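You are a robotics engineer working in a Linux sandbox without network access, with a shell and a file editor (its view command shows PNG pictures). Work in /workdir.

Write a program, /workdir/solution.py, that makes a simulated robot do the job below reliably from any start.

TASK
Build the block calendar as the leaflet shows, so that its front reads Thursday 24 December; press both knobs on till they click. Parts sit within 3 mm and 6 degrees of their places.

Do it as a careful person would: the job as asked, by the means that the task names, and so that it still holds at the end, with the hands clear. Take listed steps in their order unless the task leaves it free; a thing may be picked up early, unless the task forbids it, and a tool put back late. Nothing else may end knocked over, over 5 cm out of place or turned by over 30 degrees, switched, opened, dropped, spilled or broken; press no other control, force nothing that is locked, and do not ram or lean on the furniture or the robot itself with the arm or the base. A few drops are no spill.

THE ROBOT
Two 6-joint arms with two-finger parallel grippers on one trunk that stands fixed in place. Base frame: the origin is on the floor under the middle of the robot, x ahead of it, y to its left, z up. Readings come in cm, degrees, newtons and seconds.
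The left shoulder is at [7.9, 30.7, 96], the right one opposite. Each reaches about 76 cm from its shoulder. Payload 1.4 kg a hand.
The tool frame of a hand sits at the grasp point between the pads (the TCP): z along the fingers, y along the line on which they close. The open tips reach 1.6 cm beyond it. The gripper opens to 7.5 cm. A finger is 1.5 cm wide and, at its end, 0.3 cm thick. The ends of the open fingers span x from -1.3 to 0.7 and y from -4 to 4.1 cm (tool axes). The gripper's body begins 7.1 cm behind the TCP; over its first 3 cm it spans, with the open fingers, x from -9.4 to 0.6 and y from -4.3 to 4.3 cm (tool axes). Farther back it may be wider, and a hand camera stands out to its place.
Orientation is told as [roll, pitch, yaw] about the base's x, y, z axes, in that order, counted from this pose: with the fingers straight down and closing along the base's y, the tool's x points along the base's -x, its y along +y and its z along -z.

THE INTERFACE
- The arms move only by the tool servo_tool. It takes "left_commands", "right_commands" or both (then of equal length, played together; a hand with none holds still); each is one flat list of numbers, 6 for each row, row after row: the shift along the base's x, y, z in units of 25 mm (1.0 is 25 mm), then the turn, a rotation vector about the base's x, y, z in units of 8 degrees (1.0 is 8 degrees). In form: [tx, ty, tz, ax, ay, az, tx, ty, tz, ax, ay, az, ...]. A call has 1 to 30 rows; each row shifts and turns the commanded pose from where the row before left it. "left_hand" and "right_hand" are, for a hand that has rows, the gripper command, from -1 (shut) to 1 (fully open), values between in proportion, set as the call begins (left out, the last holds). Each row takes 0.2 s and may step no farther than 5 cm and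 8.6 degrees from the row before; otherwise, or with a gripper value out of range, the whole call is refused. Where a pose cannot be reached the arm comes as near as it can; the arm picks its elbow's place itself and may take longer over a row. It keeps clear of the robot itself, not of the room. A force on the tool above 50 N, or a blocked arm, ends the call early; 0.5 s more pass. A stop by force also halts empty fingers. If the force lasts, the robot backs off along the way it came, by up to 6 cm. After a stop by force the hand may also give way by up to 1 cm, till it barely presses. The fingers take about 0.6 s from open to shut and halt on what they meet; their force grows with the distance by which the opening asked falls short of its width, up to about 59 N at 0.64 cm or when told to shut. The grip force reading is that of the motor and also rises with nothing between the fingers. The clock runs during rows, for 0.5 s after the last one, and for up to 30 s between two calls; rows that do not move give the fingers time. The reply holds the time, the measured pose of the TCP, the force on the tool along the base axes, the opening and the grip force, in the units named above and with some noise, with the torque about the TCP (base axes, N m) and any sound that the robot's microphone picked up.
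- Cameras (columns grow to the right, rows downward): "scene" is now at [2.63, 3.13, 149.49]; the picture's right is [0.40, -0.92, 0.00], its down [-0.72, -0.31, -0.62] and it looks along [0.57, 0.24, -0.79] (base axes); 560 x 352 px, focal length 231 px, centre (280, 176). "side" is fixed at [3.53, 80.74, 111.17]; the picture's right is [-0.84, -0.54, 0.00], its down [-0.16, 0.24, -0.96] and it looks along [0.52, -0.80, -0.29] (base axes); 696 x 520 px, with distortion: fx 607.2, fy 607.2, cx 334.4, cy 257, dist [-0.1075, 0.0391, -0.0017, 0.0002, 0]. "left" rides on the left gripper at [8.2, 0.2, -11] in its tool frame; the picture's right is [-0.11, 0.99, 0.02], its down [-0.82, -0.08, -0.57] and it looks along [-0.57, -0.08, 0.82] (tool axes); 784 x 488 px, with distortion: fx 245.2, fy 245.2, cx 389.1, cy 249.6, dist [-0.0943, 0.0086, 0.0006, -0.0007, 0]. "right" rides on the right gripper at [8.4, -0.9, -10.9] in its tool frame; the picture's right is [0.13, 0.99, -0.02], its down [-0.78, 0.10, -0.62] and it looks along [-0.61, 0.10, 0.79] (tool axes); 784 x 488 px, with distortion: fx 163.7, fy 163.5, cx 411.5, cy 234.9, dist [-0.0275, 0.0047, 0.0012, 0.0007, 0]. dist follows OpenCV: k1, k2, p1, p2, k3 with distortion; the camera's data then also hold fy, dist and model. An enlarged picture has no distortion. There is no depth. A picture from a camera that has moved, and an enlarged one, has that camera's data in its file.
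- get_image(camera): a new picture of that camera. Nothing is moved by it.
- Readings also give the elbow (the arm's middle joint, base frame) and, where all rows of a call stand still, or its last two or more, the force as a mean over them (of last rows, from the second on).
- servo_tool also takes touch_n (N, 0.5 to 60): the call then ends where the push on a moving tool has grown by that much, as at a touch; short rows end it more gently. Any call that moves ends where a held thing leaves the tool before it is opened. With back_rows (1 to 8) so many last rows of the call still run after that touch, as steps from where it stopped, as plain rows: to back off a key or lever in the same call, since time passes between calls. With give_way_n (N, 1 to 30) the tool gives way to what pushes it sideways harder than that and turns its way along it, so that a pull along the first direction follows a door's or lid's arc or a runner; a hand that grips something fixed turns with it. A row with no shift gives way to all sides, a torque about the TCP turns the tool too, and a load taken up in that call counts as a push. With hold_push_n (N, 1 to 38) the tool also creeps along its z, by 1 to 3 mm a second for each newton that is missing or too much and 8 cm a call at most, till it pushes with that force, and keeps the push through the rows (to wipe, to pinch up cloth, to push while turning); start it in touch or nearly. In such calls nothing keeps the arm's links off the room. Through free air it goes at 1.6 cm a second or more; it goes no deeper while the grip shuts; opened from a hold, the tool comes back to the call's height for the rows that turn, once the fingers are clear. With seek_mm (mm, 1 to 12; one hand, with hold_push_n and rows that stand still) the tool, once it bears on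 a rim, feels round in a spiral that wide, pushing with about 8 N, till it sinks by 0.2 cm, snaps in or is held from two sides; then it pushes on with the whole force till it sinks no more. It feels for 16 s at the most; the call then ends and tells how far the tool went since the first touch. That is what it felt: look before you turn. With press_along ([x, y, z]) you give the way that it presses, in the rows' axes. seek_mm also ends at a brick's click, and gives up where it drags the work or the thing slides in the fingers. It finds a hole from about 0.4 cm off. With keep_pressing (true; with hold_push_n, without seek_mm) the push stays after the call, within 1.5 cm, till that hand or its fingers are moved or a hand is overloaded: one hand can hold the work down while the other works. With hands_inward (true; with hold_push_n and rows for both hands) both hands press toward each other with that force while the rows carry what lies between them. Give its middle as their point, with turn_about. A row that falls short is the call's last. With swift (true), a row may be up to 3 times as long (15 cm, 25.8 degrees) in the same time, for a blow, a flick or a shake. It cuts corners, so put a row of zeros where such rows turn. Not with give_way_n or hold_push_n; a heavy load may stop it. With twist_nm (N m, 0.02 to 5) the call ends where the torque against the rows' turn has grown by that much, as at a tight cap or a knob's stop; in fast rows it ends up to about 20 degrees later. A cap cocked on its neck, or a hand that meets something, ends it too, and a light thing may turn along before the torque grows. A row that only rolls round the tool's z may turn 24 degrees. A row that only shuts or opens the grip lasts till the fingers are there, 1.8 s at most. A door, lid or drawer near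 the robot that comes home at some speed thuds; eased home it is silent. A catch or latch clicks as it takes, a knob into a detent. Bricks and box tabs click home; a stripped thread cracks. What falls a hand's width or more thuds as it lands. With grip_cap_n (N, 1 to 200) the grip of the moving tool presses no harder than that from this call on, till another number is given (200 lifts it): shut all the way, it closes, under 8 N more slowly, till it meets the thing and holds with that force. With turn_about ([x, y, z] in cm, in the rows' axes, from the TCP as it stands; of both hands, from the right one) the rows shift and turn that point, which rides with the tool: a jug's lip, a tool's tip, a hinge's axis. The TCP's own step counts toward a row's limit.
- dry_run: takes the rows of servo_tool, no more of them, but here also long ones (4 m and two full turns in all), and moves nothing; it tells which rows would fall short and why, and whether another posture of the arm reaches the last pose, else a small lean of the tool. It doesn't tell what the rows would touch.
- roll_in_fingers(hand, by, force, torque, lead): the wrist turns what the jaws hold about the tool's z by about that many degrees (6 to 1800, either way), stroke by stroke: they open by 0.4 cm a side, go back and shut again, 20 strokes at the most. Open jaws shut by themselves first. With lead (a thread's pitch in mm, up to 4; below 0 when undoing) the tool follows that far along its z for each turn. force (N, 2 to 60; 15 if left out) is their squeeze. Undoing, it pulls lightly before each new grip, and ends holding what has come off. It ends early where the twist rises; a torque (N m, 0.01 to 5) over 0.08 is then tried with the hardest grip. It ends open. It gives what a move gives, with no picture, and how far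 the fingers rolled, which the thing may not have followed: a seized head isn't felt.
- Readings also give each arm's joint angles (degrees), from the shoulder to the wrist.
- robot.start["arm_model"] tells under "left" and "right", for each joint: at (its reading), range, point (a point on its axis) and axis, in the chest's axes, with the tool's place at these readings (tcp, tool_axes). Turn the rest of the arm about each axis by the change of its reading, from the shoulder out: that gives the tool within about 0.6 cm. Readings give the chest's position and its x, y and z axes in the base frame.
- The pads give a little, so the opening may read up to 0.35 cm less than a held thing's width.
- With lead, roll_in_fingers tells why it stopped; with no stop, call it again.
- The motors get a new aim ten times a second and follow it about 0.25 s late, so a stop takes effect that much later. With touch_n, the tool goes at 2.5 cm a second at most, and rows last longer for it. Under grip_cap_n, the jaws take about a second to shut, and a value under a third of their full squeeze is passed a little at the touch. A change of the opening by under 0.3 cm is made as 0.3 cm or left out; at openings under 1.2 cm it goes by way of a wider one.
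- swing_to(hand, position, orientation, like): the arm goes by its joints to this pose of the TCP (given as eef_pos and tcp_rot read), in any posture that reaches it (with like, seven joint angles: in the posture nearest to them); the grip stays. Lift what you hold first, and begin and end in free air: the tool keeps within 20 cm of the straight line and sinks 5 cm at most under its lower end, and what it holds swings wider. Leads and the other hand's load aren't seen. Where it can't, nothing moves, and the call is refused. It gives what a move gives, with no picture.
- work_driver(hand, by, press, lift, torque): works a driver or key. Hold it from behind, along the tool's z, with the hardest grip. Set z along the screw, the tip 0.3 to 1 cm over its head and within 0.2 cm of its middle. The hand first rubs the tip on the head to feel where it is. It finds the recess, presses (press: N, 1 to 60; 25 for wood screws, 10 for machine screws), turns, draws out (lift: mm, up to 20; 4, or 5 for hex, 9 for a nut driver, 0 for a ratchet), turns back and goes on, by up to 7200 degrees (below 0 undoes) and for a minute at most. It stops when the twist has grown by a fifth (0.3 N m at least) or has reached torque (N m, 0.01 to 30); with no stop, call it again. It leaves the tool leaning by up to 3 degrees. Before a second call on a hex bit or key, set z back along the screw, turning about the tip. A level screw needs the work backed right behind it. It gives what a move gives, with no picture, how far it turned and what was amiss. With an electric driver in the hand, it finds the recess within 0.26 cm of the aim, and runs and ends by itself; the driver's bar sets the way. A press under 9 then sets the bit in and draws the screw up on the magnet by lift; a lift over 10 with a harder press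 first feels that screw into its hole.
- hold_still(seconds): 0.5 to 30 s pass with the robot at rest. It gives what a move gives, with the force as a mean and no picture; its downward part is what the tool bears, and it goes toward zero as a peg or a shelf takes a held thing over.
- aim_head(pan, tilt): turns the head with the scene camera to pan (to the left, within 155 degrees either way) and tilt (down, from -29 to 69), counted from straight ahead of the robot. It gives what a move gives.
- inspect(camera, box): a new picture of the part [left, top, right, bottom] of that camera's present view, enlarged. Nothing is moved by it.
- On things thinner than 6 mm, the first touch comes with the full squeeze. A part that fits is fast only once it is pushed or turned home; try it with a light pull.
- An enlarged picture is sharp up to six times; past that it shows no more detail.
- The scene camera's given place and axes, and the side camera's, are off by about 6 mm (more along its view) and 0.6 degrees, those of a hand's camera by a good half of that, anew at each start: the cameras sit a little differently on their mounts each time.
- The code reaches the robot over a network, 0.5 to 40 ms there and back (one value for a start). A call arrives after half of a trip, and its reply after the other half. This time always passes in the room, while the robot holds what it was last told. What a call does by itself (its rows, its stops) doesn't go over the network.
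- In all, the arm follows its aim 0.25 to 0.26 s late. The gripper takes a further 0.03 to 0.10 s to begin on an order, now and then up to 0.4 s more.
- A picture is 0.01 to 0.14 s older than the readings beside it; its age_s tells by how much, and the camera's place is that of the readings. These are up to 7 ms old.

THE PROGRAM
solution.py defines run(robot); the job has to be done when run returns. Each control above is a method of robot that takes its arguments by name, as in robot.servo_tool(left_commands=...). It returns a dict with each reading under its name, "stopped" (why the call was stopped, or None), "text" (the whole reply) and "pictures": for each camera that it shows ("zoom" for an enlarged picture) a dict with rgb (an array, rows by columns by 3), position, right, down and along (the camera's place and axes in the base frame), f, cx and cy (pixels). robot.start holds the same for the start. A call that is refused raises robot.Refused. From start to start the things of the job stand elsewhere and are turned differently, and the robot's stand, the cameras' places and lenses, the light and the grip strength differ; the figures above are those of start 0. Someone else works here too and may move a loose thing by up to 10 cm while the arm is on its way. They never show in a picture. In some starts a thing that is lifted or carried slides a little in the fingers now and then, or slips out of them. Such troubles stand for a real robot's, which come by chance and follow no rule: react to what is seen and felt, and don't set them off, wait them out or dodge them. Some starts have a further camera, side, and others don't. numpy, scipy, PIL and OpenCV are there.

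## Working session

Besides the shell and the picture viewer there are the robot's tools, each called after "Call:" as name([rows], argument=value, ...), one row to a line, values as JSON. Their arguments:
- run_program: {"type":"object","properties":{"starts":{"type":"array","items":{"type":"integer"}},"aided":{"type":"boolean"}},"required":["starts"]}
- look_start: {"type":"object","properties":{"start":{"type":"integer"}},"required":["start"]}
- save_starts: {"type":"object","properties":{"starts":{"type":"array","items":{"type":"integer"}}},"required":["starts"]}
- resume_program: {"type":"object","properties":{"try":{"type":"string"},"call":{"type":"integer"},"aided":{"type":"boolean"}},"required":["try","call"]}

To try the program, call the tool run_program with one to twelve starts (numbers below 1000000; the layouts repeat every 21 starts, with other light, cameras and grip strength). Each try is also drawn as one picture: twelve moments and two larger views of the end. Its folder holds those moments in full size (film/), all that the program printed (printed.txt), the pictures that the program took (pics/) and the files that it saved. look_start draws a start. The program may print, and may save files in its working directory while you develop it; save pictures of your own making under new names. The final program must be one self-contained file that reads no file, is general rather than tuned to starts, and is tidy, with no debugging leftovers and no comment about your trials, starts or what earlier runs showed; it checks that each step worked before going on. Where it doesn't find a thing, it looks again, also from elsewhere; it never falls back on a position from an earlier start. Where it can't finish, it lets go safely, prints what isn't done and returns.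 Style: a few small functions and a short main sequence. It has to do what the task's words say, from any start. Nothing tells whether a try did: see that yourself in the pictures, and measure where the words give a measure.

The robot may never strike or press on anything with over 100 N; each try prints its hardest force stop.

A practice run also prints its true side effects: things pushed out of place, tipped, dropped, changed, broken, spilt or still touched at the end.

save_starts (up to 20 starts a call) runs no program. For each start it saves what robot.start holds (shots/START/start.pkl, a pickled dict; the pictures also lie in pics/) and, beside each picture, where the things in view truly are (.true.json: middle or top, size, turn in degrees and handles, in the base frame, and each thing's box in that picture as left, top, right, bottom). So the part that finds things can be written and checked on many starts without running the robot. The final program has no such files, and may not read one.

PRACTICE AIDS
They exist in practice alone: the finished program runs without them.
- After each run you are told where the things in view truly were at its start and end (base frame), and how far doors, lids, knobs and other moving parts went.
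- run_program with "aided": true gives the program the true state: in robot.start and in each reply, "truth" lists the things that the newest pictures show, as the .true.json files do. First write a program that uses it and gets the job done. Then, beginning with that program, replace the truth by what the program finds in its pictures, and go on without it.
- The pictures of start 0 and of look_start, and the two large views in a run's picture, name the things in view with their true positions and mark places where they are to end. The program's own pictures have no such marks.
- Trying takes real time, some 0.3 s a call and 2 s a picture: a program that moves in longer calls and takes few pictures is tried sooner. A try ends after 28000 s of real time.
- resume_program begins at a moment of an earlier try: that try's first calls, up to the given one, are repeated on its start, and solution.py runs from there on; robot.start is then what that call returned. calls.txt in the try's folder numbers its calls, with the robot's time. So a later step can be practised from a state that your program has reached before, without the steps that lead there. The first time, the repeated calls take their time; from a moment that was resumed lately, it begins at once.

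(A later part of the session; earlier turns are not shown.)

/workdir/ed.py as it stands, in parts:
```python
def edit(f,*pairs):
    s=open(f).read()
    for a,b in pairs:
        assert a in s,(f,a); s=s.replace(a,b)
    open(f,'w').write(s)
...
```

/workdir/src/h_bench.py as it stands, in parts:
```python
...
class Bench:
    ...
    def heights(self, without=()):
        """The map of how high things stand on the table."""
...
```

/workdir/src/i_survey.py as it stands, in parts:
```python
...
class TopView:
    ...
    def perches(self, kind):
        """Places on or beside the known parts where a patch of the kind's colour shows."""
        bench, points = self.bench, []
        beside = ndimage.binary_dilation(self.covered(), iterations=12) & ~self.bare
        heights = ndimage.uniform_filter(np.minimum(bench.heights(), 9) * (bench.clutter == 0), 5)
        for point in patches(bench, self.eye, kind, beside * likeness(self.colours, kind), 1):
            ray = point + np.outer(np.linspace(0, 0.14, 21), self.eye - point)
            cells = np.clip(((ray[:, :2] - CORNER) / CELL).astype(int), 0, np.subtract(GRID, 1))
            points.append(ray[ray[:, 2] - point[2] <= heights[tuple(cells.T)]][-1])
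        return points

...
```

```bash
cd /workdir && cat src/j_plan.py src/k_act.py
```

```text
# ---------------------------------------------------------------- planning grips and places

HOVER = 4.5         # how far above a grip or a place the hand stops to look
HANDLING = 4.0      # what one more pick and place costs in a plan

Move = collections.namedtuple("Move", "arm grip width release rest")


def grips_of(bench, kind):
    """Tool poses in the part's axes at which the hand can hold it, with their widths and risks."""
    found = []
    for (axis, point, width, risk), side in itertools.product(kind.grips, (-1, 1)):
        T = pose(np.multiply(point, bench.scale))
        ahead = X if axis[2] else -Z
        T[:3, :3] = np.stack([np.cross(side * axis, ahead), side * axis, ahead], 1)
        grips = T @ pose(turn=np.outer(rad(np.arange(0, 360, 7.5)), Y)) @ pose((-0.1, 0, -kind.depth))
        hand = apply(grips, hand_balls(width * bench.scale + 0.6)[0]) / bench.scale
        fits = apply(bench.sized(inv(grips)), kind.shape.corners)[..., 2].min(-1) > -5.3
        fits &= kind.shape.distance(hand).min(-1) > 0.2
        found += [(grip, width * bench.scale, risk) for grip in grips[fits]]
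    return [np.array(column) for column in zip(*found)]


def wide(width):
    """How far the fingers open to take a thing of this width."""
    return np.minimum(width + 1.6, 7.5)


def strain(bench, space, tools, widths):
    """For each arm, how awkward it is to come down to these tool poses; infinite where it cannot."""
    costs = np.full((len(bench.arms), *tools.shape[:-2]), np.inf)
    widths = np.broadcast_to(widths, tools.shape[:-2])
    middles, radii = hand_balls(0)
    radii = radii + 0.06 * norm(middles * (1, 0, 1) - (0, 0, 1.6))
    for width in np.unique(widths):
        chosen = (widths == width) & (tools[..., 2, 2] < -0.3)
        low = (tools[chosen][:, 2, :3] @ hand_balls(width + 0.4)[0].T - radii).min(-1) + tools[chosen][:, 2, 3]
        chosen[chosen] = low > bench.table + 0.03
        T = tools[chosen]
        for arm, cost in zip(bench.arms, costs):
            if len(T):
                q, room = arm.solve(T)
                room = np.minimum(room, arm.solve(above(T, HOVER))[1])
                clear = np.zeros(len(T))
                if (room > rad(6)).any():
                    clear[room > rad(6)] = space.clearance(arm, q[room > rad(6)], wide(width))
                awkward = 2 * (1 + T[:, 2, 2]) + 3 * np.exp(-np.maximum(room, 0) / rad(10)) + 3 * np.exp(-clear / 0.6)
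                cost[chosen] = np.where(clear > 0.2, awkward + 0.2 * np.abs(q[:, 5]) + np.abs(T[:, 2, 1]), np.inf)
    return costs


def grip_costs(bench, space, kind, poses, grips, widths):
    """The strain of each grip (arms, poses, grips), on the best of the part's like sides, and which that is."""
    grips = spins(kind.symmetry)[:, None] @ grips
    costs = np.concatenate([strain(bench, space, some[:, None, None] @ grips, widths)
                            for some in np.array_split(poses, 1 + len(poses) * grips.size // 2000000)], 1)
    return costs.min(2), costs.argmin(2)


def elbow_room(bench, space):
    """For each cell of the map, how far it is from things and from the end of the bare table."""
    return np.minimum(space.field[0], cv2.distanceTransform(np.uint8(bench.bare), cv2.DIST_L2, 5) * CELL)


def spare_room(bench, room, part, poses):
    """How much bare table the part has round it at these poses."""
    points = np.concatenate([part.shape.edges[::3, 0], part.shape.solids[0].corners])
    cells = ((apply(bench.sized(poses), points)[..., :2] - CORNER) / CELL).astype(int)
    return room[tuple(np.moveaxis(np.clip(cells, 0, np.subtract(GRID, 1)), -1, 0))].min(-1)


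def free_spots(bench, room, radius, count, apart):
    """Places with this much bare table round them, the handiest first."""
    cells = np.argwhere(room > radius)
    points = place_of(cells)
    reach = np.array([norm(points - arm.chain.points[0, :2]) for arm in bench.arms])
    merit = np.minimum(room[tuple(cells.T)], radius + 5) - 0.4 * np.abs(reach.min(0) - 38) - 0.25 * reach.max(0)
    merit[points[:, 0] < 24] = -np.inf
    spots = []
    while len(spots) < count and np.isfinite(merit).any():
        spots.append(np.append(points[merit.argmax()], 0))
        merit[norm(points - spots[-1][:2]) < apart] = -np.inf
    return np.array(spots).reshape(-1, 3)


def home_pose(bench, home):
    return bench.plinth.pose @ pose(np.multiply(home, bench.scale))


def seat_pose(bench, kind, home):
    """The pose in which the part is let go at its place."""
    edge = pose(-kind.shape.size * (0, 0.5, 0.5) * bench.scale)
    return home_pose(bench, home) @ edge @ pose(turn=rad(kind.home_lean) * X) @ inv(edge)


def plan_part(bench, part, home):
    """The first move of the easiest way home, by way of the table if need be. Its release is None if it gets there."""
    kind, space = part.kind, Space(bench, [part])
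    grips, widths, risks = grips_of(bench, kind)
    taking, sides = grip_costs(bench, Space(bench, bench.built()) if part.carrier else space, kind, part.pose[None], grips, widths)
    seats = pose(np.outer((0, kind.entry), Z)) @ seat_pose(bench, kind, home)
    seating = grip_costs(bench, Space(bench, [part, *bench.built()]), kind, seats, grips, widths)[0].max(1)
    square = (np.abs(grips[:, 1, 1]) > 0.9) & (grips[:, 2, 2] < -0.9) & (risks == 0)
    seating += np.where(square, 20 * (1 + grips[:, 2, 2]), np.inf)
    onward, releases = seating, [None]
    spots = free_spots(bench, elbow_room(bench, space), norm(kind.shape.size[:2]) / 2 + 1.5, 10, 7)
    if (taking[:, 0] + seating).min() > HANDLING + 2 and len(spots):
        leans = pose(turn=rad([0 * X, *kind.leans, *np.negative(kind.leans)]))
        turned_at = (pose(spots)[:, None] @ spins(12)).reshape(-1, 1, 1, 4, 4)
        releases = bench.grounded(part, turned_at @ leans @ kind.rests[:, None]).reshape(-1, len(leans), 4, 4)
        costs = np.concatenate([strain(bench, space, some[:, :, None] @ grips, widths)
                                for some in np.split(releases, len(spots))], 1)
        extra = HANDLING + risks + 7 * norm(gap(leans[0], leans))[:, None] ** 2
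        for _ in range(3):
            by_table = costs + extra + (costs[:, :, 0] + onward[:, None]).min((0, 2))[:, None, None]
            onward = np.minimum(seating, by_table.min((1, 2)))
    total = taking[:, 0] + onward + bench.whim(onward.shape)
    if not np.isfinite(total.min()):
        return None
    a, g = np.unravel_index(total.argmin(), total.shape)
    side = spins(kind.symmetry)[sides[a, 0, g]]
    if seating[a, g] <= onward[a, g]:
        return Move(bench.arms[a], side @ grips[g], widths[g], None, None)
    spot, lean = np.unravel_index(by_table[a, :, :, g].argmin(), releases.shape[:2])
    return Move(bench.arms[a], side @ grips[g], widths[g], releases[spot, lean] @ inv(side), releases[spot, 0] @ inv(side))


def site_costs(bench, space, sites):
    """How hard it is to build on the plinth at these poses. It is best if both arms reach and it faces the robot."""
    seats = [seat_pose(bench, part.kind, home) @ pose(part.kind.depth * Z)
             for part in (bench.parts[1], bench.parts[5], bench.parts[7]) for home in part.kind.homes]
    tools = sites[:, None, None] @ (inv(bench.plinth.pose) @ seats)[:, None] @ spins(2) @ pose(turn=np.pi * Y)
    costs = strain(bench, space, tools, 4.2).min(3).max(2)
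    return 3 * costs.min(0) + 3 * np.minimum(costs.max(0), 3.5) + (1 - sites[:, 0, 1])


def plan_plinth(bench):
    """The move that brings the plinth to the best site. Its arm is None if the plinth stands well as it is."""
    part, space = bench.plinth, Space(bench, [bench.plinth])
    grips, widths, risks = grips_of(bench, part.kind)
    taking = grip_costs(bench, space, part.kind, part.pose[None], grips, widths)[0]
    taking += risks + bench.whim(taking.shape)
    room = elbow_room(bench, space)
    sites = bench.grounded(part, (pose(free_spots(bench, room, 5.5, 60, 3))[:, None] @ spins(24)).reshape(-1, 4, 4))
    spare = spare_room(bench, room, part, sites)
    sites, spare = sites[spare > 1.5], spare[spare > 1.5]
    building = site_costs(bench, Space(bench, bench.parts), np.concatenate([[part.pose], sites]))
    total = taking + grip_costs(bench, space, part.kind, sites, grips, widths)[0]
    total = 0.5 * total + (building[1:] + 6 * np.exp(-spare / 2))[:, None]
    if np.isfinite(building[0]) and building[0] < total.min(initial=np.inf) + 2:
        return Move(None, None, None, None, None)
    if not np.isfinite(total.min(initial=np.inf)):
        return None
    a, site, g = np.unravel_index(total.argmin(), total.shape)
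    return Move(bench.arms[a], grips[g], widths[g], sites[site], sites[site])


def tools_at(tips, back=0.0):
    """For each place of the fingertips, tool poses that lean every way and stand so far back from it."""
    leans = np.array([20 * Y, 35 * Y, 25 * X, 40 * X, 50 * X, 57 * X])
    leans = pose(turn=rad([0 * X, *leans, *-leans]))
    tools = spins(24)[:, None] @ leans @ pose((-0.3, 0, 1.6 + back), np.pi * Y)
    return pose(tips)[..., None, :, :] @ tools.reshape(-1, 4, 4)


def least(costs, lack):
    """The index of the least cost."""
    if not np.isfinite(costs).any():
        raise Trouble(lack)
    return np.unravel_index(costs.argmin(), costs.shape)


def plan_drag(bench, part):
    """The drag through its middle after which the part is easiest to take: the arm, its first pose and the shift."""
    space, middle = Space(bench, [part]), part.pose[:3, 3]
    contacts, along = Solid(bench.corners(part)).outline(middle + 1e3 * Z, 80)
    contacts[:, 2], ways = bench.table + 0.6, unit((middle - contacts) * (1, 1, 0))
    square = np.abs(dot(ways, along)) < 0.6
    tools = tools_at((contacts - 1.1 * ways)[square])
    hooking = strain(bench, space, tools, 0.0)
    easiest = np.hstack(np.argsort(hooking + bench.whim(hooking.shape))[..., :6])
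    tools = np.take_along_axis(tools, easiest[..., None, None], 1)
    shifts = pose(ways[square, None] * np.arange(0, 11, 2)[:, None])
    dragging = np.maximum.accumulate(strain(bench, space, shifts[:, :, None] @ tools[:, None], 0.0), 2)
    ends = shifts @ part.pose
    spare = spare_room(bench, elbow_room(bench, space), part, ends)
    taking = grip_costs(bench, space, part.kind, ends.reshape(-1, 4, 4), *grips_of(bench, part.kind)[:2])[0].min((0, 2))
    reach = np.min([norm(ends[..., :2, 3] - arm.chain.points[0, :2]) for arm in bench.arms], 0)
    outcome = np.minimum(taking, 6).reshape(reach.shape) + 5 * np.exp(-spare)
    outcome += 0.6 * np.maximum(reach - 40, 0) + 0.1 * norm(ends[..., :2, 3] - (40, 0))
    useless = (outcome >= outcome[0, 0]) | (reach > max(reach[0, 0], 52))
    useless |= np.minimum.accumulate(spare, 1) < min(spare[0, 0], 0.5)
    a, way, length, tool = least(0.4 * dragging + np.where(useless, np.inf, outcome)[..., None],
                                 f"neither hand gets at the {part.kind.name}")
    return bench.arms[a], tools[way, tool], shifts[way, length]


def plan_setting_aside(bench, arm):
    """The handiest pose on the table for the part that the hand holds."""
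    part, space = arm.held, Space(bench)
    spots = free_spots(bench, elbow_room(bench, space), part.shape.size.max() / 2 + 1.5, 20, 6)
    rests = bench.grounded(part, (pose(spots)[:, None, None] @ spins(12)[:, None] @ part.kind.rests).reshape(-1, 4, 4))
    costs = strain(bench, space, holding_at(arm, rests), arm.opening)[bench.arms.index(arm)]
    return rests[least(costs, f"there is no room for the {part.kind.name}")]


def holding_at(arm, T):
    """The tool pose that brings the held part to this pose."""
    return T @ inv(arm.held.pose) @ arm.pose


def route(bench, arm, goal):
    """Postures that take the arm and what it holds to the goal, clear of all things."""
    chain, chance, space = arm.chain, np.random.default_rng(0), Space(bench)
    ends = np.array([arm.q, goal])
    lifts = np.repeat([0, 3, 6, 10, 15, 22, 30], 20)
    vias = chain.inverse(pose(lifts[:, None, None] * Z) @ chain.forward(ends))[0]
    stray = np.tile(np.linspace(0, 1, 20), 7)[:, None, None] * chance.random((len(vias), 2, 1))
    vias += stray * ((PARKED - vias) * (0, 1, 1, 1, 1, 0) + chance.normal(size=vias.shape) * rad([15, 8, 8, 8, 8, 30]))
    vias = np.clip(vias, chain.limits[:, 0] + rad([5, 5, 30, 5, 5, 5]), chain.limits[:, 1] - rad(5))
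    stops = np.concatenate([np.broadcast_to(arm.q, (len(vias), 1, 6)), vias, np.broadcast_to(goal, (len(vias), 1, 6))], 1)
    q = np.concatenate([np.linspace(stops[:, k], stops[:, k + 1], count, axis=1) for k, count in enumerate((12, 36, 12))], 1)
    middles, radii = arm.balls(q, arm.opening)
    tools = chain.forward(q)
    if arm.held:
        load = apply(inv(arm.pose), bench.corners(arm.held))
        load = chance.dirichlet(np.full(len(load), 0.6 / len(load)), 60) @ load
        middles, radii = np.concatenate([middles, apply(tools, load)], -2), np.append(radii, np.full(len(load), 0.3))
    clear = (np.minimum(space.distance(middles), middles[..., 2] - bench.table) - radii).min(-1)
    tips = tools[..., :3, 3]
    wanted = np.minimum(2.5, np.minimum(*(clear[:, [k]] + 0.3 * norm(tips - tips[:, [k]]) for k in (0, -1))))
    lack = np.maximum(wanted - clear, 0).max(1)
    best = np.argmin(norm(np.diff(stops, axis=1)).sum(1) + 4 * lack)
    if lack[best] > 1.8:
        raise Trouble(f"the {arm.name} arm has no clear way")
    return stops[best, 1:]


# ---------------------------------------------------------------- handling

EMPTY = 0.3         # shut fingers that are nearer together than this hold nothing


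def travel(bench, arm, T):
    arm.sweep(route(bench, arm, arm.joints(T)))


def park(bench, arms):
    for arm in arms:
        if np.abs(arm.q - PARKED).max() > rad(5):
            arm.sweep(route(bench, arm, PARKED))


def take_bearings(bench, arm, target):
    """Learns where the hand is from the nearest large parts other than its target."""
    camera, marks = inv(arm.camera(bench.belief.x)), {}
    for part in bench.known():
        point = (camera @ part.pose)[:3, 3]
        if part.carrier is None and part is not target and part.shape.size.max() > 3 and norm(point) < 40:
            if unit(point)[2] > 0.7 and not bench.screen(arm, part)(point[None] / bench.scale)[0]:
                marks[part] = norm(point)
    if marks:
        bench.look(arm, sorted(marks, key=marks.get)[:3], 2.5)


def approach(bench, arm, T, target=None):
    """Brings the hand to this pose, with the other arm out of its way."""
    park(bench, [other for other in bench.arms if other is not arm])
    travel(bench, arm, T)
    take_bearings(bench, arm, target)


def confirm(bench, arm, part, thought):
    """Sees with the hand's camera that the part still lies as it was thought to."""
    if not bench.look(arm, [part], 2.5):
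        recognise(bench, arm, part, [thought[:3, 3]])
    if part.T is None or norm(gap(thought, part.pose) / scatter(3.5, 25)) > 1:
        raise Trouble(f"the {part.kind.name} does not lie as it did")


def drag(bench, part):
    """Slides a part that cannot be taken to a handier place, with the shut fingertips hooked behind it."""
    arm, hook, shift = plan_drag(bench, part)
    planned, hook = part.pose, inv(part.pose) @ hook
    top = bench.corners(part)[:, 2].max() - bench.table
    arm.grip(0)
    approach(bench, arm, above(planned @ hook, max(HOVER, top + 2)), part)
    for height in (top + 1.5, top + 0.3):
        confirm(bench, arm, part, planned)
        arm.glide(above(part.pose @ hook, height), 0.3)
    hook, part.T = part.pose @ hook, None
    short = arm.lower(lambda height: above(hook, height + 0.8))
    arm.line(shift @ above(hook, max(short + 0.5, 0)), 0.4, TOUCH / 2)
    arm.glide(above(arm.pose, HOVER), 1)


def pick(bench, part, move):
    """Looks at the part from close by, takes it and lifts it."""
    arm = move.arm
    arm.grip(wide(move.width))
    planned = part.pose
    approach(bench, arm, above(planned @ move.grip, HOVER), part)
    for height, within in ((2, 0.3), (0, 0.2)):
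        confirm(bench, arm, part, planned)
        arm.glide(above(part.pose @ move.grip, height), within)
    if bench.look(arm, [part]) and norm(gap(planned, part.pose)[3:]) < rad(25):
        arm.glide(part.pose @ move.grip, 0.15)
    arm.grip(0)
    if abs(arm.opening + 0.15 - move.width) > 0.4:
        arm.grip(wide(move.width))
        raise Trouble(f"the fingers missed the {part.kind.name}")
    hold(arm, part, move.grip)
    lift, part.home = HOVER + (part.kind.entry if part.home else 0), None
    arm.glide(above(arm.pose, lift), 1, 0.6)
    check_hold(bench, arm)


def hold(arm, part, grip):
    """Notes that the fingers have shut on the part, which centres it and squares it between them."""
    T = inv(arm.pose) @ part.pose @ grip
    square = moved(T, np.append(-T[1, 3] * Y, np.cross(T[:3, 1], Y))) @ inv(grip)
    part.put(arm, lambda x: arm.place(x) @ square, scatter((0.12, 0.04, 0.12), (1.5, 3, 1.5)))
    arm.held = part


def check_hold(bench, arm):
    if arm.opening < EMPTY or not find_in_hand(bench, arm):
        raise Trouble(f"the {arm.held.kind.name} does not sit in the hand as it did")


def let_go(bench, arm, carrier, expected, by):
    """Opens the fingers by so much and draws them away, level if one is under the part, which should then
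    come to rest at the expected pose."""
    part, rolled = arm.held, abs(arm.pose[2, 1]) > 0.5
    drop, held = inv(part.pose) @ expected, inv(arm.pose) @ part.pose
    lean = norm(gap(part.pose, expected)[3:])
    arm.grip(arm.opening + (0.7 if rolled else by))
    part.put(carrier, lambda x: arm.place(x) @ held @ drop, scatter(0.2 + lean, 2 + 15 * lean))
    arm.held = None
    if carrier is None:
        bench.rest(part, expected)
    if rolled:
        arm.line(pose(-2.5 * unit(arm.pose[:3, 2] * (1, 1, 0)) - 0.25 * Z) @ arm.pose, 0.4)
    arm.glide(arm.pose @ pose(-2 * Z), 0.8, 0.4)
    arm.glide(above(arm.pose, HOVER - 1), 1)


def put_down(bench, arm, release, rest):
    """Sets the held part on the table and sees that it lies there."""
    part = arm.held
    approach(bench, arm, holding_at(arm, above(release, HOVER)))
    find_in_hand(bench, arm)
    release, rest = bench.grounded(part, release), bench.grounded(part, rest)
    arm.glide(holding_at(arm, above(release, 0.8)), 0.3)
    arm.lower(lambda height: holding_at(arm, above(release, height)))
    let_go(bench, arm, None, rest, 1.4)
    if part.kind.symmetry > 2 or not bench.look(arm, [part], 2.5):
        recognise(bench, arm, part, [rest[:3, 3]])


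def offset(bench, part, T):
    """How far the part's lower corners are from where they would be at this pose, sideways."""
    corners = part.shape.corners
    low = corners[:, 2] < corners[:, 2].min() + 0.1
    return norm((bench.corners(part) - bench.corners(part, T))[low, :2]).max()


def nearest_side(part, T, reference):
    """Of the poses that look the same as T, the one that is turned least from the reference."""
    sides = T @ spins(part.kind.symmetry if part.kind.symmetry < 3 else 720)
    return sides[norm(gap(reference, sides)[:, 3:]).argmin()]


def seat(bench, arm, home):
    """Brings the held part over its place, lines it up by sight and lowers it in."""
    part, kind = arm.held, arm.held.kind
    sides = spins(kind.symmetry)
    tools = holding_at(arm, pose(np.outer((0, kind.entry), Z))[:, None] @ seat_pose(bench, kind, home) @ sides)
    side = sides[strain(bench, Space(bench, bench.built()), tools, arm.opening)[bench.arms.index(arm)].max(0).argmin()]

    def goal(height):
        return above(seat_pose(bench, kind, home) @ pose(np.interp(height, (1.5, 3), (0, kind.aside)) * X) @ side, height)

    entry = kind.entry * bench.scale
    top = max(bench.corners(other)[:, 2].max() for other in bench.built())
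    clear = max(top - bench.corners(part, goal(0))[:, 2].min(), entry) + 2.5
    travel(bench, arm, holding_at(arm, goal(clear)))
    line_up(bench, arm, lambda: goal(clear), 0.5)
    line_up(bench, arm, lambda: goal(entry + 1.2), 0.3)
    snaps = arm.snaps
    for leeway in np.linspace(0.14, 0.29, 6):
        line_up(bench, arm, lambda: goal(entry + 0.3), 0.09)
        short = arm.lower(lambda height: holding_at(arm, goal(height)))
        if kind.clicks and short < 0.7:
            arm.press(lambda: arm.snaps > snaps)
        if arm.snaps > snaps if kind.clicks else short + offset(bench, part, goal(0)) / 2 < leeway:
            break
        arm.glide(holding_at(arm, goal(entry + 0.5)), 0.3, 0.5)
    else:
        raise Trouble(f"the {kind.name} does not go home")
    part.home = home
    let_go(bench, arm, bench.plinth, home_pose(bench, home) @ side, 0.5 if kind.home_lean else 0.9)
    if part not in bench.look(arm, bench.built(), 1) and not kind.clicks:
        park(bench, [arm])
        if not bench.look(bench.head, [part]):
            part.T = None


def line_up(bench, arm, goal, within):
    """Moves the held part till the hand's camera sees it at its goal above the calendar."""
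    part = arm.held
    for _ in range(5):
        seen = bench.look(arm, [part, *bench.built()], 1)
        if part not in seen or len(seen) < 2:
            raise Trouble(f"the {part.kind.name} and its place are not both in sight")
        if offset(bench, part, goal()) < 1.4 * within and abs(gap(part.pose, goal())[2]) < 0.15 + within:
            return
        arm.glide(holding_at(arm, goal()), within, 0.6)


def in_place(bench, part, degrees):
    """Whether the part sits at its place, turned by less than so many degrees."""
    if part not in bench.built() or part.home is None:
        return False
    miss = gap(part.pose, nearest_side(part, home_pose(bench, part.home), part.pose))
    return part.kind.clicks or (norm(miss[:3] * (1, 1, 0.6)) < 0.27 and norm(miss[3:]) < rad(degrees))
```

```bash
cd /workdir && cat src/l_main.py; cat build.py; cat exp/drop.py; cat exp/replay.py; cat exp/dev.py
```

```text
# ---------------------------------------------------------------- the job

def survey(bench, wanted=None):
    """Checks the known parts from above, looks for the missing ones and maps the other things."""
    park(bench, bench.arms)
    if bench.built() and not bench.look(bench.head, bench.built()):
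        bench.plinth.T = None
    for part in bench.known():
        if part not in bench.built() and not bench.look(bench.head, [part]):
            part.T = None
    top = overview(bench)
    missing = sorted((part for part in bench.things if part.T is None), key=lambda part: -part.shape.size.prod())
    for part in missing:
        recognise(bench, bench.head, part, top.candidates(part.kind))
    if wanted and wanted.T is None:
        recognise(bench, bench.head, wanted, top.perches(wanted.kind), propped=True)
    if any(part.T is not None for part in missing):
        top = overview(bench)
    bench.clutter = map_clutter(bench, top)
    bench.bare = top.top & (bench.clutter == 0)
    return top


def peer(bench, point):
    """Brings a hand's camera over the point. Gives that arm."""
    tools = tools_at(point, 7)
    a, tool = least(strain(bench, Space(bench), tools, 6.0), "no hand can look there")
    bench.arms[a].grip(7.5)
    approach(bench, bench.arms[a], tools[tool])
    return bench.arms[a]


def locate(bench, part):
    """Surveys the table. A knob's ends are told apart from close by, and a missing part is sought from the hands."""
    bare = survey(bench, part).bare
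    if part.T is not None and part.kind.symmetry > 2 and part.carrier is None:
        recognise(bench, peer(bench, part.pose[:3, 3]), part, [part.pose[:3, 3]], 2)
    lookouts = [above(other.pose, 8)[:3, 3] + 8 * X for other in bench.built()[:1]]
    lookouts += [np.array([x, y, bench.table + 8]) for x, y in ((28, 18), (28, -18), (46, 32), (46, -32))]
    for point in lookouts:
        if part.T is None:
            with contextlib.suppress(Trouble):
                arm = peer(bench, point)
                recognise(bench, arm, part, hidden_candidates(bench, arm, part.kind, bare))
    if part.T is None or bench.plinth.T is None:
        raise Trouble(f"the {(part if part.T is None else bench.plinth).kind.name} is nowhere to be seen")


def handle(bench, part):
    """Takes the part one move further."""
    taken = [other.home for other in bench.built() if other is not part]
    home = next((home for home in part.kind.homes if home not in taken), None)
    move = plan_part(bench, part, home) if home else plan_plinth(bench)
    if move is None:
        drag(bench, part)
    elif move.arm:
        pick(bench, part, move)
        if move.release is None:
            seat(bench, move.arm, home)
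        else:
            put_down(bench, move.arm, move.release, move.rest)


def free_hands(bench):
    """Lifts the hands clear and puts down what they still hold."""
    for arm in bench.arms:
        arm.note(bench.robot.hold_still(seconds=1))
        if arm.held:
            arm.grip(0)
        if arm.held and arm.opening < EMPTY:
            arm.held.T = arm.held.carrier = arm.held = None
        if arm.pose[2, 3] < bench.table + 14:
            with contextlib.suppress(Trouble):
                arm.glide(above(arm.pose, HOVER), 2)
        if arm.held:
            rest = plan_setting_aside(bench, arm)
            put_down(bench, arm, rest, rest)


def install(bench, part):
    """Finds the part and moves it on till it is in its place. One that sits askew is set in afresh."""
    degrees = min(3 + bench.setbacks, 6)
    for moves in range(8):
        if not moves or part.T is None:
            locate(bench, part)
        if not in_place(bench, part, degrees):
            handle(bench, part)
        bench.remember()
        if part.T is not None if part is bench.plinth else in_place(bench, part, degrees):
            return
    raise Trouble(f"the {part.kind.name} does not get to its place")


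def clear_view(bench):
    """Draws the arms up and swings them aside."""
    for arm in bench.arms:
        arm.sweep([np.append(arm.q[0], PARKED[1:]), PARKED])


def persist(bench, step, *arguments):
    """Takes the step, and takes it afresh with empty hands whenever it fails. Tells whether it has worked."""
    for bench.setbacks in range(8):
        try:
            free_hands(bench)
            step(bench, *arguments)
            return True
        except (Trouble, bench.robot.Refused) as trouble:
            print(f"Setback: {trouble}")
            bench.doubt()
    return False


def run(robot):
    bench = Bench(robot)
    persist(bench, clear_view)
    for part in bench.parts:
        if not persist(bench, install, part):
            break
    persist(bench, survey)
    undone = [part.kind.name for part in bench.parts[1:] if not in_place(bench, part, 6)]
    print(f"Not done: {', '.join(undone)}." if undone else "The calendar reads Thursday 24 December.")
import sys,glob
files=sorted(glob.glob('src/*.py'))+['exp/'+a+'.py' for a in sys.argv[1:]]
open('solution.py','w').write('\n\n\n'.join(open(f).read().strip('\n') for f in files)+'\n')
compile(open('solution.py').read(),'solution.py','exec')
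import dis,builtins
code=compile(open('solution.py').read(),'solution.py','exec'); ns={}; exec(code,ns)
def walk(c):
    for i in dis.get_instructions(c):
        if i.opname=='LOAD_GLOBAL' and i.argval not in ns and not hasattr(builtins,i.argval): print('UNDEFINED',i.argval,'in',c.co_name)
    for k in c.co_consts:
        if hasattr(k,'co_code'): walk(k)
walk(code)
_line_up=line_up; DROP=dict(seen=set(),rng=None)
def line_up(bench, arm, goal, within):
    part=arm.held
    if DROP['rng'] is None: DROP['rng']=np.random.default_rng(int(abs(bench.robot.start['left_eef_pos'][0]*100)))
    rng=DROP['rng']
    if part not in DROP['seen']:
        DROP['seen'].add(part); u=rng.random()
        if u<.5:
            arm.glide(pose(np.append(rng.normal(size=2)*2,.5),Z*rng.normal()*.15)@pose(-arm.pose[:3,3])@arm.pose+np.pad(arm.pose[:3,3:],((0,1),(3,0))),1)
            arm.grip(arm.opening+2); arm.glide(above(arm.pose,5),2); raise Trouble(f'DROP {part.kind.name}')
        if u<.62:
            d=rng.normal(size=2); bench.plinth.T=moved(bench.plinth.T,[*(unit(d)*rng.uniform(2,8)),0,0,0,rng.normal()*.2]); print('SHIFT',part.kind.name)
    return _line_up(bench, arm, goal, within)
"""Replays the first survey of a run: b,top=first_survey('runs/029_start2')"""
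exec(open('/workdir/exp/fake.py').read())
import os
def picture(p):
    d=json.load(open(p[:-3]+'json')); d['rgb']=cv2.imread(p)[...,::-1].copy(); return d
class Replay(Fake):
    def __init__(s,d):
        n=int(d.split('start')[1]); Fake.__init__(s,n%21%20); key=lambda p:int(os.path.basename(p).split('_')[0])
        s.zooms=sorted(glob.glob(d+'/pics/*_zoom.png'),key=key); s.scene=sorted(glob.glob(d+'/pics/*_scene.png'),key=key)[-1]; s.i=0
    def get_image(s,camera): return {'pictures':{'scene':picture(s.scene)}}
    def inspect(s,camera,box): s.i+=1; return {'pictures':{'zoom':picture(s.zooms[s.i-1])}}
def first_survey(d):
    b=Bench(Replay(d))
    for a in b.arms: a.q=PARKED.copy()
    return b,survey(b)
def draw(b,top=None):
    h=b.heights(); im=np.full(GRID+(3,),128.)
    if top is not None: im=np.clip(170*np.exp(top.colours@inv(OPPONENTS))[...,::-1],0,255)
    im[~b.bare]*=.8; im[h>0]=.6*im[h>0]+.4*np.array((0,255,255)); im[h>10]=.6*im[h>10]+.4*np.array((0,0,255))
    return cv2.resize(np.uint8(im)[::-1,::-1],None,fx=1.8,fy=1.8,interpolation=cv2.INTER_NEAREST)
if __name__=='__main__' and sys.argv[0].endswith('replay.py'):
    ims=[draw(*first_survey(d)) for d in sys.argv[1:]]
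    if len(ims)%2: ims.append(0*ims[0])
    cv2.imwrite('tmp/a.png',np.vstack([np.hstack(ims[i:i+2]) for i in range(0,len(ims),2)]))
def load(path):
    Bench.look_at_fingers=lambda s,a:None
    n=int(path.split('start')[1].split('/')[0]); b=Bench(Fake(n%21 if n%21<20 else 0)); s=pickle.load(open(path,'rb')); who=[None,*b.arms,b.plinth]
    b.belief.x,b.belief.spread,b.clutter,b.bare,b.head.T=s['x'],s['P'],s['clutter'].astype(float),s['bare'],s['head']
    for p,(T,c,h) in zip(b.things,s['parts']): p.T,p.carrier,p.home=T,who[c],h
    for a,q,w in zip(b.arms,s['q'],s['w']): a.q,a.opening=q,w
    return b
# ---- development hooks
import time, pickle, traceback
np.seterr(invalid='ignore'); np.set_printoptions(precision=2, suppress=True, linewidth=200)
DBG = dict(n=0, img=None, t0=time.time())
def _flush():
    if DBG['img'] is not None: cv2.imwrite(f"v{DBG['n']:04d}.jpg", DBG['img'], [cv2.IMWRITE_JPEG_QUALITY, 88]); DBG['img'] = None
_snap = Bench.snap
def snap(self, eye, *a, **k):
    _flush(); v = _snap(self, eye, *a, **k); DBG['n'] = self.robot.calls
    DBG['img'] = (255*(v.rgb[..., ::-1]/255)**.75).astype(np.uint8); return v
Bench.snap = snap
_fit = fit_shape
def fit_shape(view, shape, prior, spread, hidden):
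    f = _fit(view, shape, prior, spread, hidden); DBG['fit'] = f, prior, hidden; return f
def _dots(view, shape, T, hidden, col):
    o = Outline(view, shape, T, hidden)
    for u in view.pixels(apply(T, o.points)): cv2.circle(DBG['img'], tuple(int(round(a*8)) for a in u), 5, col, -1, cv2.LINE_AA, 3)
_measure = Bench.measure
def measure(self, eye, view, part):
    prior, rates = self.sighting(eye, part); P = self.belief.spread.copy()
    r = _measure(self, eye, view, part); f, prior, hidden = DBG['fit']
    if f is not None:
        b = Belief(); b.spread = P; chi = b.weigh(rates, *weigh_fit(f, prior, view, part.shape))[2]; g = gap(prior, f.T)
        if DBG['img'] is not None:
            _dots(view, part.shape, f.T, hidden, (0, 255, 0) if r else (0, 0, 255))
            if not r: _dots(view, part.shape, prior, hidden, (255, 0, 0))
        print(f"      v{DBG['n']} {eye.name[0]} {part.kind.name:11s} {r} m{f.match:.2f} sh{f.share:.2f} chi{chi:.0f}", g[:3], np.degrees(g[3:]).round(1))
    return r
Bench.measure = measure
class Counted:
    def __init__(self, robot): self.r = robot; self.calls = 0; self.start = robot.start; self.Refused = robot.Refused
    def __getattr__(self, name):
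        def call(**k):
            self.calls += 1; r = getattr(self.r, name)(**k)
            if r.get('stopped') or 'heard' in r['text']: print('  !!', self.calls, name, r.get('stopped'), [l for l in r['text'].split('\n') if not l.startswith(('left', 'right', 'chest', 'head', 'time'))])
            return r
        return call
def _wrap(name):
    f = globals().get(name)
    if f is None: return
    def g(bench, *a, **k):
        t = time.time(); tag = [x.kind.name if isinstance(x, Part) else x.name for x in a if isinstance(x, (Part, Arm, Kind))]
        if not name.startswith('plan'): print(f"> {name} {tag} call {bench.robot.calls} t={t-DBG['t0']:.0f}")
        r = f(bench, *a, **k)
        if name.startswith('plan'):
            part = a[0] if a else bench.plinth
            if r is None or r.arm is None: print(f"> {name} {tag} -> {r and 'stay'}")
            else: print(f"> {name} {tag} {time.time()-t:.1f}s at", part.pose[:3, 3], 'up', part.pose[2, :3], r.arm.name, 'q', np.degrees(r.arm.chain.inverse(part.pose @ r.grip)[0]).round(), 'tilt', np.degrees(np.arccos(-(part.pose @ r.grip)[2, 2])).round(),
                        *(('home',) if r.release is None else ('to', r.release[:2, 3], 'up', r.release[2, :3], 'yaw', np.degrees(np.arctan2(r.rest[1, 0], r.rest[0, 0])).round(), 'tilt', np.degrees(np.arccos(-(r.release @ r.grip)[2, 2])).round())))
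        return r
    globals()[name] = g
for _n in 'plan_part plan_plinth pick put_down seat survey drag peer free_hands'.split(): _wrap(_n)
_in_place = in_place
def in_place(bench, part, d):
    r = _in_place(bench, part, d)
    if part in bench.built() and part.home:
        miss = gap(nearest_side(part, home_pose(bench, part.home), part.pose), part.pose); R = bench.plinth.pose[:3, :3]
        print('   in place?', r, part.kind.name, miss[:3] @ R, np.degrees(miss[3:] @ R).round(1))
    return r
_offset = offset
def offset(bench, part, T):
    r = _offset(bench, part, T); print('    offset', round(r, 2), gap(part.pose, T)[:3]); return r
_recognise = recognise
def recognise(bench, eye, part, points, *a, **k):
    r = _recognise(bench, eye, part, points, *a, **k)
    print('    recognise', eye.name[0], part.kind.name, len(points), *k, *((part.pose[:3, 3], 'up', part.pose[2, :3]) if r else ('NOT FOUND',))); return r
_lower = Arm.lower
def lower(self, T):
    c = self.robot.calls; h = _lower(self, T); print(f'   lower {h:.2f} in {self.robot.calls-c} calls', gap(T(0), self.pose)[:2]); return h
Arm.lower = lower
_run = run
def run(robot):
    import sys
    out = sys.stdout; sys.stdout = open('log.txt', 'w', buffering=1)
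    try: _run(Counted(robot))
    except Exception: traceback.print_exc(file=sys.stdout); print('CRASH')
    _flush(); print(f"real time {time.time()-DBG['t0']:.0f}"); sys.stdout = out
    print(' | '.join(f'{n}x {l}' for l, n in collections.Counter(l.strip().replace('Setback: ', '')[:70] for l in open('log.txt') if not l.startswith(('>', '  '))).items())[-600:])
_send = Arm.send
def send(self, aims, **o):
    try: _send(self, aims, **o)
    finally:
        with open('moves.txt', 'a') as f: print(self.robot.calls, self.name[0], len(aims), 'p', self.pose[:3, 3], 'F', self.force.round(1), 'lead', np.degrees(aims[-1]-self.q).round(1), 'w', self.opening, file=f)
Arm.send = send
_let_go = let_go
def let_go(bench, arm, *a):
    print('   in hand', (inv(arm.pose) @ arm.held.pose)[:3, 3], 'low', round(bench.corners(arm.held)[:, 2].min()-bench.table, 2)); _let_go(bench, arm, *a)
_plan_drag = plan_drag
def plan_drag(bench, part):
    r = _plan_drag(bench, part); print('   drag', part.pose[:2, 3], r[0].name, 'by', r[2][:2, 3], 'tool z', r[1][:3, 2], 'y', r[1][:3, 1]); return r
def state(b):
    who=[None,*b.arms,b.plinth]
    return dict(x=b.belief.x,P=b.belief.spread,parts=[(p.T,who.index(p.carrier),p.home) for p in b.things],clutter=np.uint8(b.clutter),bare=b.bare,head=b.head.T,q=[a.q for a in b.arms],w=[a.opening for a in b.arms])
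_doubt=Bench.doubt
def doubt(self): pickle.dump(state(self),open(f'state{self.robot.calls}.pkl','wb')); _doubt(self)
Bench.doubt=doubt
```

```bash
cd /workdir && python3 - <<'E'
from ed import *
edit('src/i_survey.py',("ray[:, 2] - point[2] <= heights[tuple(cells.T)]][-1]","ray[:, 2] - point[2] < heights[tuple(cells.T)] + 0.1][-1]"))
E
python3 build.py; grep -n "rail\|Setback" runs/041_start35/log.txt | head -120
```

```text
8:      v27 s rail        True m0.89 sh1.00 chi1 [ 0.31  0.18 -0.2 ] [-0.   2.2  3.7]
9:    recognise s rail 6 [ 57.68 -10.47  74.81] up [ 0. -0.  1.]
49:      v93 s rail        True m0.89 sh1.00 chi0 [-0.01  0.    0.05] [-0. -0.  0.]
93:      v156 s rail        True m0.90 sh1.00 chi0 [-0.   -0.    0.03] [-0. -0.  0.]
100:      v174 l rail        True m0.83 sh1.00 chi1 [-0.1   0.33  0.28] [-0.8  0.4 -0.1]
126:Setback: the post and its place are not both in sight
143:      v237 s rail        True m0.88 sh1.00 chi0 [-0.   -0.    0.02] [-0.   0.   0.1]
195:      v305 s rail        True m0.89 sh1.00 chi0 [ 0.   -0.    0.02] [-0. -0.  0.]
213:      v354 r rail        True m0.82 sh0.55 chi5 [-0.2   1.07  0.71] [-1.8  2.4 -5.3]
221:Setback: DROP red cube
238:      v394 s rail        True m0.88 sh1.00 chi0 [ 0.   -0.    0.02] [-0.   0.   0.1]
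259:      v448 r rail        True m0.86 sh0.80 chi3 [ 0.16 -0.29  0.27] [ 0.1 -0.1 -1. ]
299:      v488 s rail        True m0.89 sh1.00 chi0 [ 0. -0.  0.] [-0.   0.   0.1]
306:      v506 l rail        True m0.90 sh0.75 chi0 [ 0.01 -0.01 -0.09] [-0.1  0.1  0.1]
361:      v557 s rail        True m0.88 sh1.00 chi0 [0.   0.01 0.01] [-0.  -0.   0.1]
420:> survey ['rail'] call 604 t=545
427:      v608 s rail        True m0.89 sh1.00 chi0 [0.   0.   0.01] [-0. -0.  0.]
432:> plan_part ['rail'] 0.5s at [ 56.6  -11.18  75.57] up [-0. -0.  1.] right q [ 23.  67.  49.  51. 109.  55.] tilt 23.0 home
433:> pick ['rail'] call 622 t=555
434:      v626 r rail        True m0.82 sh0.86 chi2 [0.14 0.28 0.07] [-0.4 -0.   0.4]
435:      v628 r rail        True m0.85 sh0.92 chi3 [ 0.1  -0.12 -0.15] [-0.   0.1 -0.1]
436:      v630 r rail        True m0.86 sh0.99 chi1 [-0.08 -0.05  0.02] [ 0.1 -0.  -0. ]
437:      v635 r rail        True m0.86 sh0.93 chi4 [-0.01  0.25 -0.04] [-0.2  0.  -0. ]
439:SHIFT rail
440:      v637 r rail        True m0.85 sh0.93 chi0 [-0.    0.01 -0.01] [-0.   0.   0.1]
446:Setback: the rail and its place are not both in sight
449:      v643 r rail        True m0.82 sh0.93 chi0 [-0.    0.01 -0.01] [-0.  0.  0.]
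452:      v653 r rail        True m0.82 sh0.81 chi3 [0.18 0.35 0.2 ] [-0.4  0.2 -0. ]
453:> survey ['rail'] call 653 t=586
459:      v656 s rail        True m0.93 sh1.00 chi1 [-0.03 -0.19  0.14] [-0.  -0.1 -0. ]
466:> plan_part ['rail'] 0.4s at [ 49.21 -26.75  75.57] up [-0. -0.  1.] right q [ 4. 58. 67. 55. 90.  4.] tilt 0.0 home
467:> pick ['rail'] call 679 t=598
468:      v682 r rail        True m0.86 sh0.85 chi0 [ 0.04  0.11 -0.03] [0.  0.1 0. ]
469:      v686 r rail        True m0.84 sh0.86 chi0 [ 0.06 -0.06 -0.04] [ 0.1 -0.   0.1]
470:      v688 r rail        True m0.83 sh0.93 chi1 [-0.01  0.03  0.08] [-0.   0.  -0.1]
471:      v692 r rail        True m0.80 sh0.84 chi1 [-0.01  0.1   0.02] [-0.3 -0.2  0. ]
473:      v694 r rail        True m0.80 sh0.83 chi0 [-0.    0.01 -0.02] [0.1 0.  0.1]
474:Setback: the rail and its place are not both in sight
477:      v701 r rail        True m0.83 sh0.84 chi0 [-0.    0.01  0.  ] [ 0.1 -0.2 -0.2]
480:      v711 r rail        True m0.86 sh0.85 chi4 [-0.02  0.28 -0.11] [-0.1  0.   0.1]
481:> survey ['rail'] call 711 t=632
488:      v714 s rail        True m0.91 sh1.00 chi1 [-0.07 -0.17  0.09] [-0.  -0.2 -0.1]
493:> plan_part ['rail'] 0.5s at [ 38.77 -38.59  75.62] up [ 0. -0.  1.] right q [-16.  39. 104.  38.  90.  13.] tilt 0.0 home
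494:> pick ['rail'] call 728 t=641
495:      v731 r rail        True m0.85 sh0.89 chi0 [ 0.1   0.01 -0.01] [0.  0.1 0. ]
496:      v733 r rail        True m0.83 sh0.86 chi2 [ 0.11 -0.03 -0.01] [-0.1  0.1 -0.1]
497:      v736 r rail        True m0.83 sh0.90 chi0 [-0.    0.05 -0.03] [-0.2 -0.  -0.1]
498:      v743 r rail        True m0.83 sh0.82 chi0 [ 0.01 -0.04 -0.05] [-0.  -0.2  0. ]
500:      v746 r rail        True m0.79 sh0.82 chi0 [-0.   -0.01 -0.01] [-0.2  0.2  0.1]
501:Setback: the rail and its place are not both in sight
504:      v753 r rail        True m0.83 sh0.82 chi0 [-0.    0.01 -0.  ] [ 0.  -0.1 -0. ]
507:      v763 r rail        True m0.86 sh0.84 chi4 [-0.06  0.25 -0.17] [-0.2 -0.   0.1]
508:> survey ['rail'] call 763 t=677
515:      v766 s rail        True m0.91 sh1.00 chi1 [-0.02 -0.15  0.09] [-0.1 -0.3 -0.2]
520:> plan_part ['rail'] 0.5s at [ 38.71 -38.65  75.63] up [ 0. -0.  1.] right q [-17.  45.  94.  49.  88.  12.] tilt 8.0 home
521:> pick ['rail'] call 780 t=685
522:      v783 r rail        True m0.89 sh0.99 chi1 [ 0.13 -0.04 -0.05] [ 0.3  0.2 -0. ]
523:      v785 r rail        True m0.87 sh0.96 chi0 [-0.01 -0.05  0.  ] [ 0.1  0.  -0. ]
524:      v787 r rail        True m0.83 sh0.95 chi0 [ 0.01 -0.01  0.02] [-0.1 -0.   0. ]
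525:      v791 r rail        True m0.82 sh0.84 chi0 [ 0.01 -0.05 -0.07] [-0.2 -0.2 -0.1]
528:      v794 r rail        True m0.80 sh0.84 chi1 [ 0.01 -0.03 -0.01] [-0.3 -0.3 -0.1]
529:Setback: the rail and its place are not both in sight
532:      v801 r rail        True m0.81 sh0.84 chi0 [-0.    0.02 -0.04] [0.1 0.  0. ]
535:      v811 r rail        True m0.88 sh0.93 chi3 [-0.15  0.1  -0.31] [-0.  -0.1  0.1]
536:> survey ['rail'] call 811 t=719
543:      v814 s rail        True m0.91 sh1.00 chi0 [ 0.12 -0.12  0.07] [-0.1  0.   0.3]
548:> plan_part ['rail'] 0.4s at [ 39.03 -38.74  75.56] up [ 0. -0.  1.] right q [-18.  53.  82.  60.  87.  12.] tilt 15.0 home
549:> pick ['rail'] call 828 t=727
550:      v831 r rail        True m0.90 sh1.00 chi0 [ 0.03 -0.05 -0.02] [ 0.3  0.2 -0.2]
551:      v833 r rail        True m0.86 sh1.00 chi0 [ 0.01 -0.06 -0.01] [ 0.1  0.1 -0.1]
552:      v835 r rail        True m0.83 sh0.96 chi1 [-0.08 -0.    0.01] [-0.1 -0.   0.1]
553:      v839 r rail        True m0.83 sh0.82 chi0 [ 0.   -0.   -0.06] [-0.4 -0.5 -0.3]
555:      v842 r rail        True m0.81 sh0.83 chi5 [ 0.    0.12 -0.09] [1.8 0.5 0.4]
558:      v843 r rail        True m0.82 sh0.82 chi1 [-0.01 -0.04  0.02] [-0.7 -0.  -0.1]
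561:      v846 r rail        True m0.84 sh0.82 chi0 [-0.   -0.02 -0.02] [-0.1 -0.1 -0.1]
564:      v847 r rail        True m0.85 sh0.82 chi0 [-0.01  0.   -0.06] [ 0.4 -0.3 -0.3]
568:      v855 r rail        True m0.80 sh0.82 chi0 [ 0.   -0.02  0.03] [-0.4  0.   0.1]
574:      v866 r rail        True m0.82 sh0.82 chi0 [-0.   -0.02  0.03] [-0.4  0.1  0.1]
580:      v878 r rail        True m0.82 sh0.83 chi0 [-0.   -0.01  0.04] [-0.2  0.1  0.1]
586:      v889 r rail        True m0.85 sh0.82 chi0 [-0.01  0.01 -0.07] [ 0.5 -0.3 -0.2]
590:      v894 r rail        True m0.81 sh0.83 chi0 [-0.01  0.02  0.03] [0.2 0.1 0.1]
594:      v900 r rail        True m0.81 sh0.82 chi0 [ 0.01 -0.02  0.02] [-0.4  0.1  0.1]
600:      v911 r rail        True m0.82 sh0.82 chi0 [ 0.01 -0.02  0.01] [-0.3  0.   0.1]
606:      v925 r rail        True m0.81 sh0.82 chi0 [-0.   -0.01  0.  ] [-0.2  0.   0.1]
611:Setback: the rail does not go home
614:      v944 r rail        True m0.83 sh0.82 chi0 [ 0.01 -0.    0.  ] [-0.3  0.1  0.1]
617:      v955 r rail        True m0.89 sh1.00 chi5 [-0.34  0.2   0.5 ] [-1.6 -0.6 -0.6]
618:> survey ['rail'] call 955 t=839
625:      v958 s rail        True m0.93 sh1.00 chi1 [ 0.45  0.   -0.05] [0.  1.3 2.1]
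630:> plan_part ['rail'] 0.5s at [ 27.43 -19.43  75.57] up [-0.  0.  1.] right q [ 27.  29. 123.  35.  90.  -1.] tilt 7.0 home
631:> pick ['rail'] call 972 t=848
632:      v975 r rail        True m0.89 sh1.00 chi1 [0.08 0.03 0.08] [-0.7 -0.2 -0.3]
633:      v977 r rail        True m0.86 sh0.96 chi1 [ 0.02 -0.07  0.01] [-0.5 -0.4 -0. ]
634:      v979 r rail        True m0.79 sh0.96 chi1 [ 0.06 -0.05  0.01] [-0.4 -0.1 -0.1]
635:      v983 r rail        True m0.80 sh0.86 chi0 [ 0.    0.04 -0.06] [-0.6 -0.1 -0.1]
638:      v985 r rail        True m0.80 sh0.87 chi0 [ 0.    0.   -0.01] [-0.  0.  0.]
641:      v986 r rail        True m0.79 sh0.87 chi0 [-0.    0.   -0.01] [-0.   0.3  0.2]
645:      v988 r rail        True m0.81 sh0.87 chi1 [-0.    0.03  0.03] [0.1 0.2 0.1]
648:      v989 r rail        True m0.81 sh0.87 chi0 [-0.    0.01  0.03] [-0.1  0.6  0.4]
652:      v996 r rail        True m0.80 sh0.87 chi0 [-0.    0.01  0.01] [0.1 0.5 0.3]
658:      v1009 r rail        True m0.83 sh0.87 chi0 [0. 0. 0.] [ 0.1  0.  -0. ]
662:      v1012 r rail        True m0.83 sh0.87 chi0 [-0.01  0.02 -0.03] [ 0.4 -0.1 -0.1]
668:      v1024 r rail        True m0.83 sh0.87 chi0 [-0. -0.  0.] [-0.1  0.3  0.2]
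672:      v1031 r rail        True m0.82 sh0.87 chi0 [0. 0. 0.] [-0.1  0.3  0.2]
678:      v1044 r rail        True m0.80 sh0.87 chi0 [ 0. -0.  0.] [0.1 0.3 0.2]
684:      v1053 r rail        True m0.80 sh0.87 chi0 [ 0. -0.  0.] [0.1 0.1 0.1]
690:      v1065 r rail        True m0.81 sh0.87 chi0 [-0.   -0.    0.01] [0.  0.4 0.3]
695:Setback: the rail does not go home
698:      v1082 r rail        True m0.81 sh0.86 chi1 [ 0.   -0.05  0.02] [-0.6  0.5  0.4]
701:      v1092 r rail        True m0.90 sh0.97 chi4 [-0.37  0.25  0.34] [-1.8 -1.1 -0.5]
702:> survey ['rail'] call 1092 t=961
709:      v1095 s rail        True m0.92 sh1.00 chi1 [-0.11 -0.31  0.26] [0.  1.2 1.9]
714:> plan_part ['rail'] 0.6s at [ 37.13 -37.09  75.53] up [-0.  0.  1.] right q [-11.  42. 100.  46.  91.  -9.] tilt 7.0 home
715:> pick ['rail'] call 1109 t=971
716:      v1112 r rail        True m0.89 sh1.00 chi1 [ 0.01 -0.07  0.11] [-0.4 -0.  -0.6]
717:      v1115 r rail        True m0.86 sh0.93 chi3 [ 0.17 -0.06  0.06] [-0.2 -0.1 -0. ]
718:      v1117 r rail        True m0.79 sh0.96 chi2 [ 0.09 -0.01  0.06] [-0.3 -0.  -0.1]
719:      v1121 r rail        True m0.80 sh0.85 chi0 [ 0.01 -0.   -0.05] [-0.9  0.4  0.5]
722:      v1123 r rail        True m0.80 sh0.87 chi1 [-0.    0.03  0.02] [0.1 0.3 0.2]
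726:      v1124 r rail        True m0.76 sh0.87 chi0 [0.   0.01 0.02] [0.  0.2 0.1]
```

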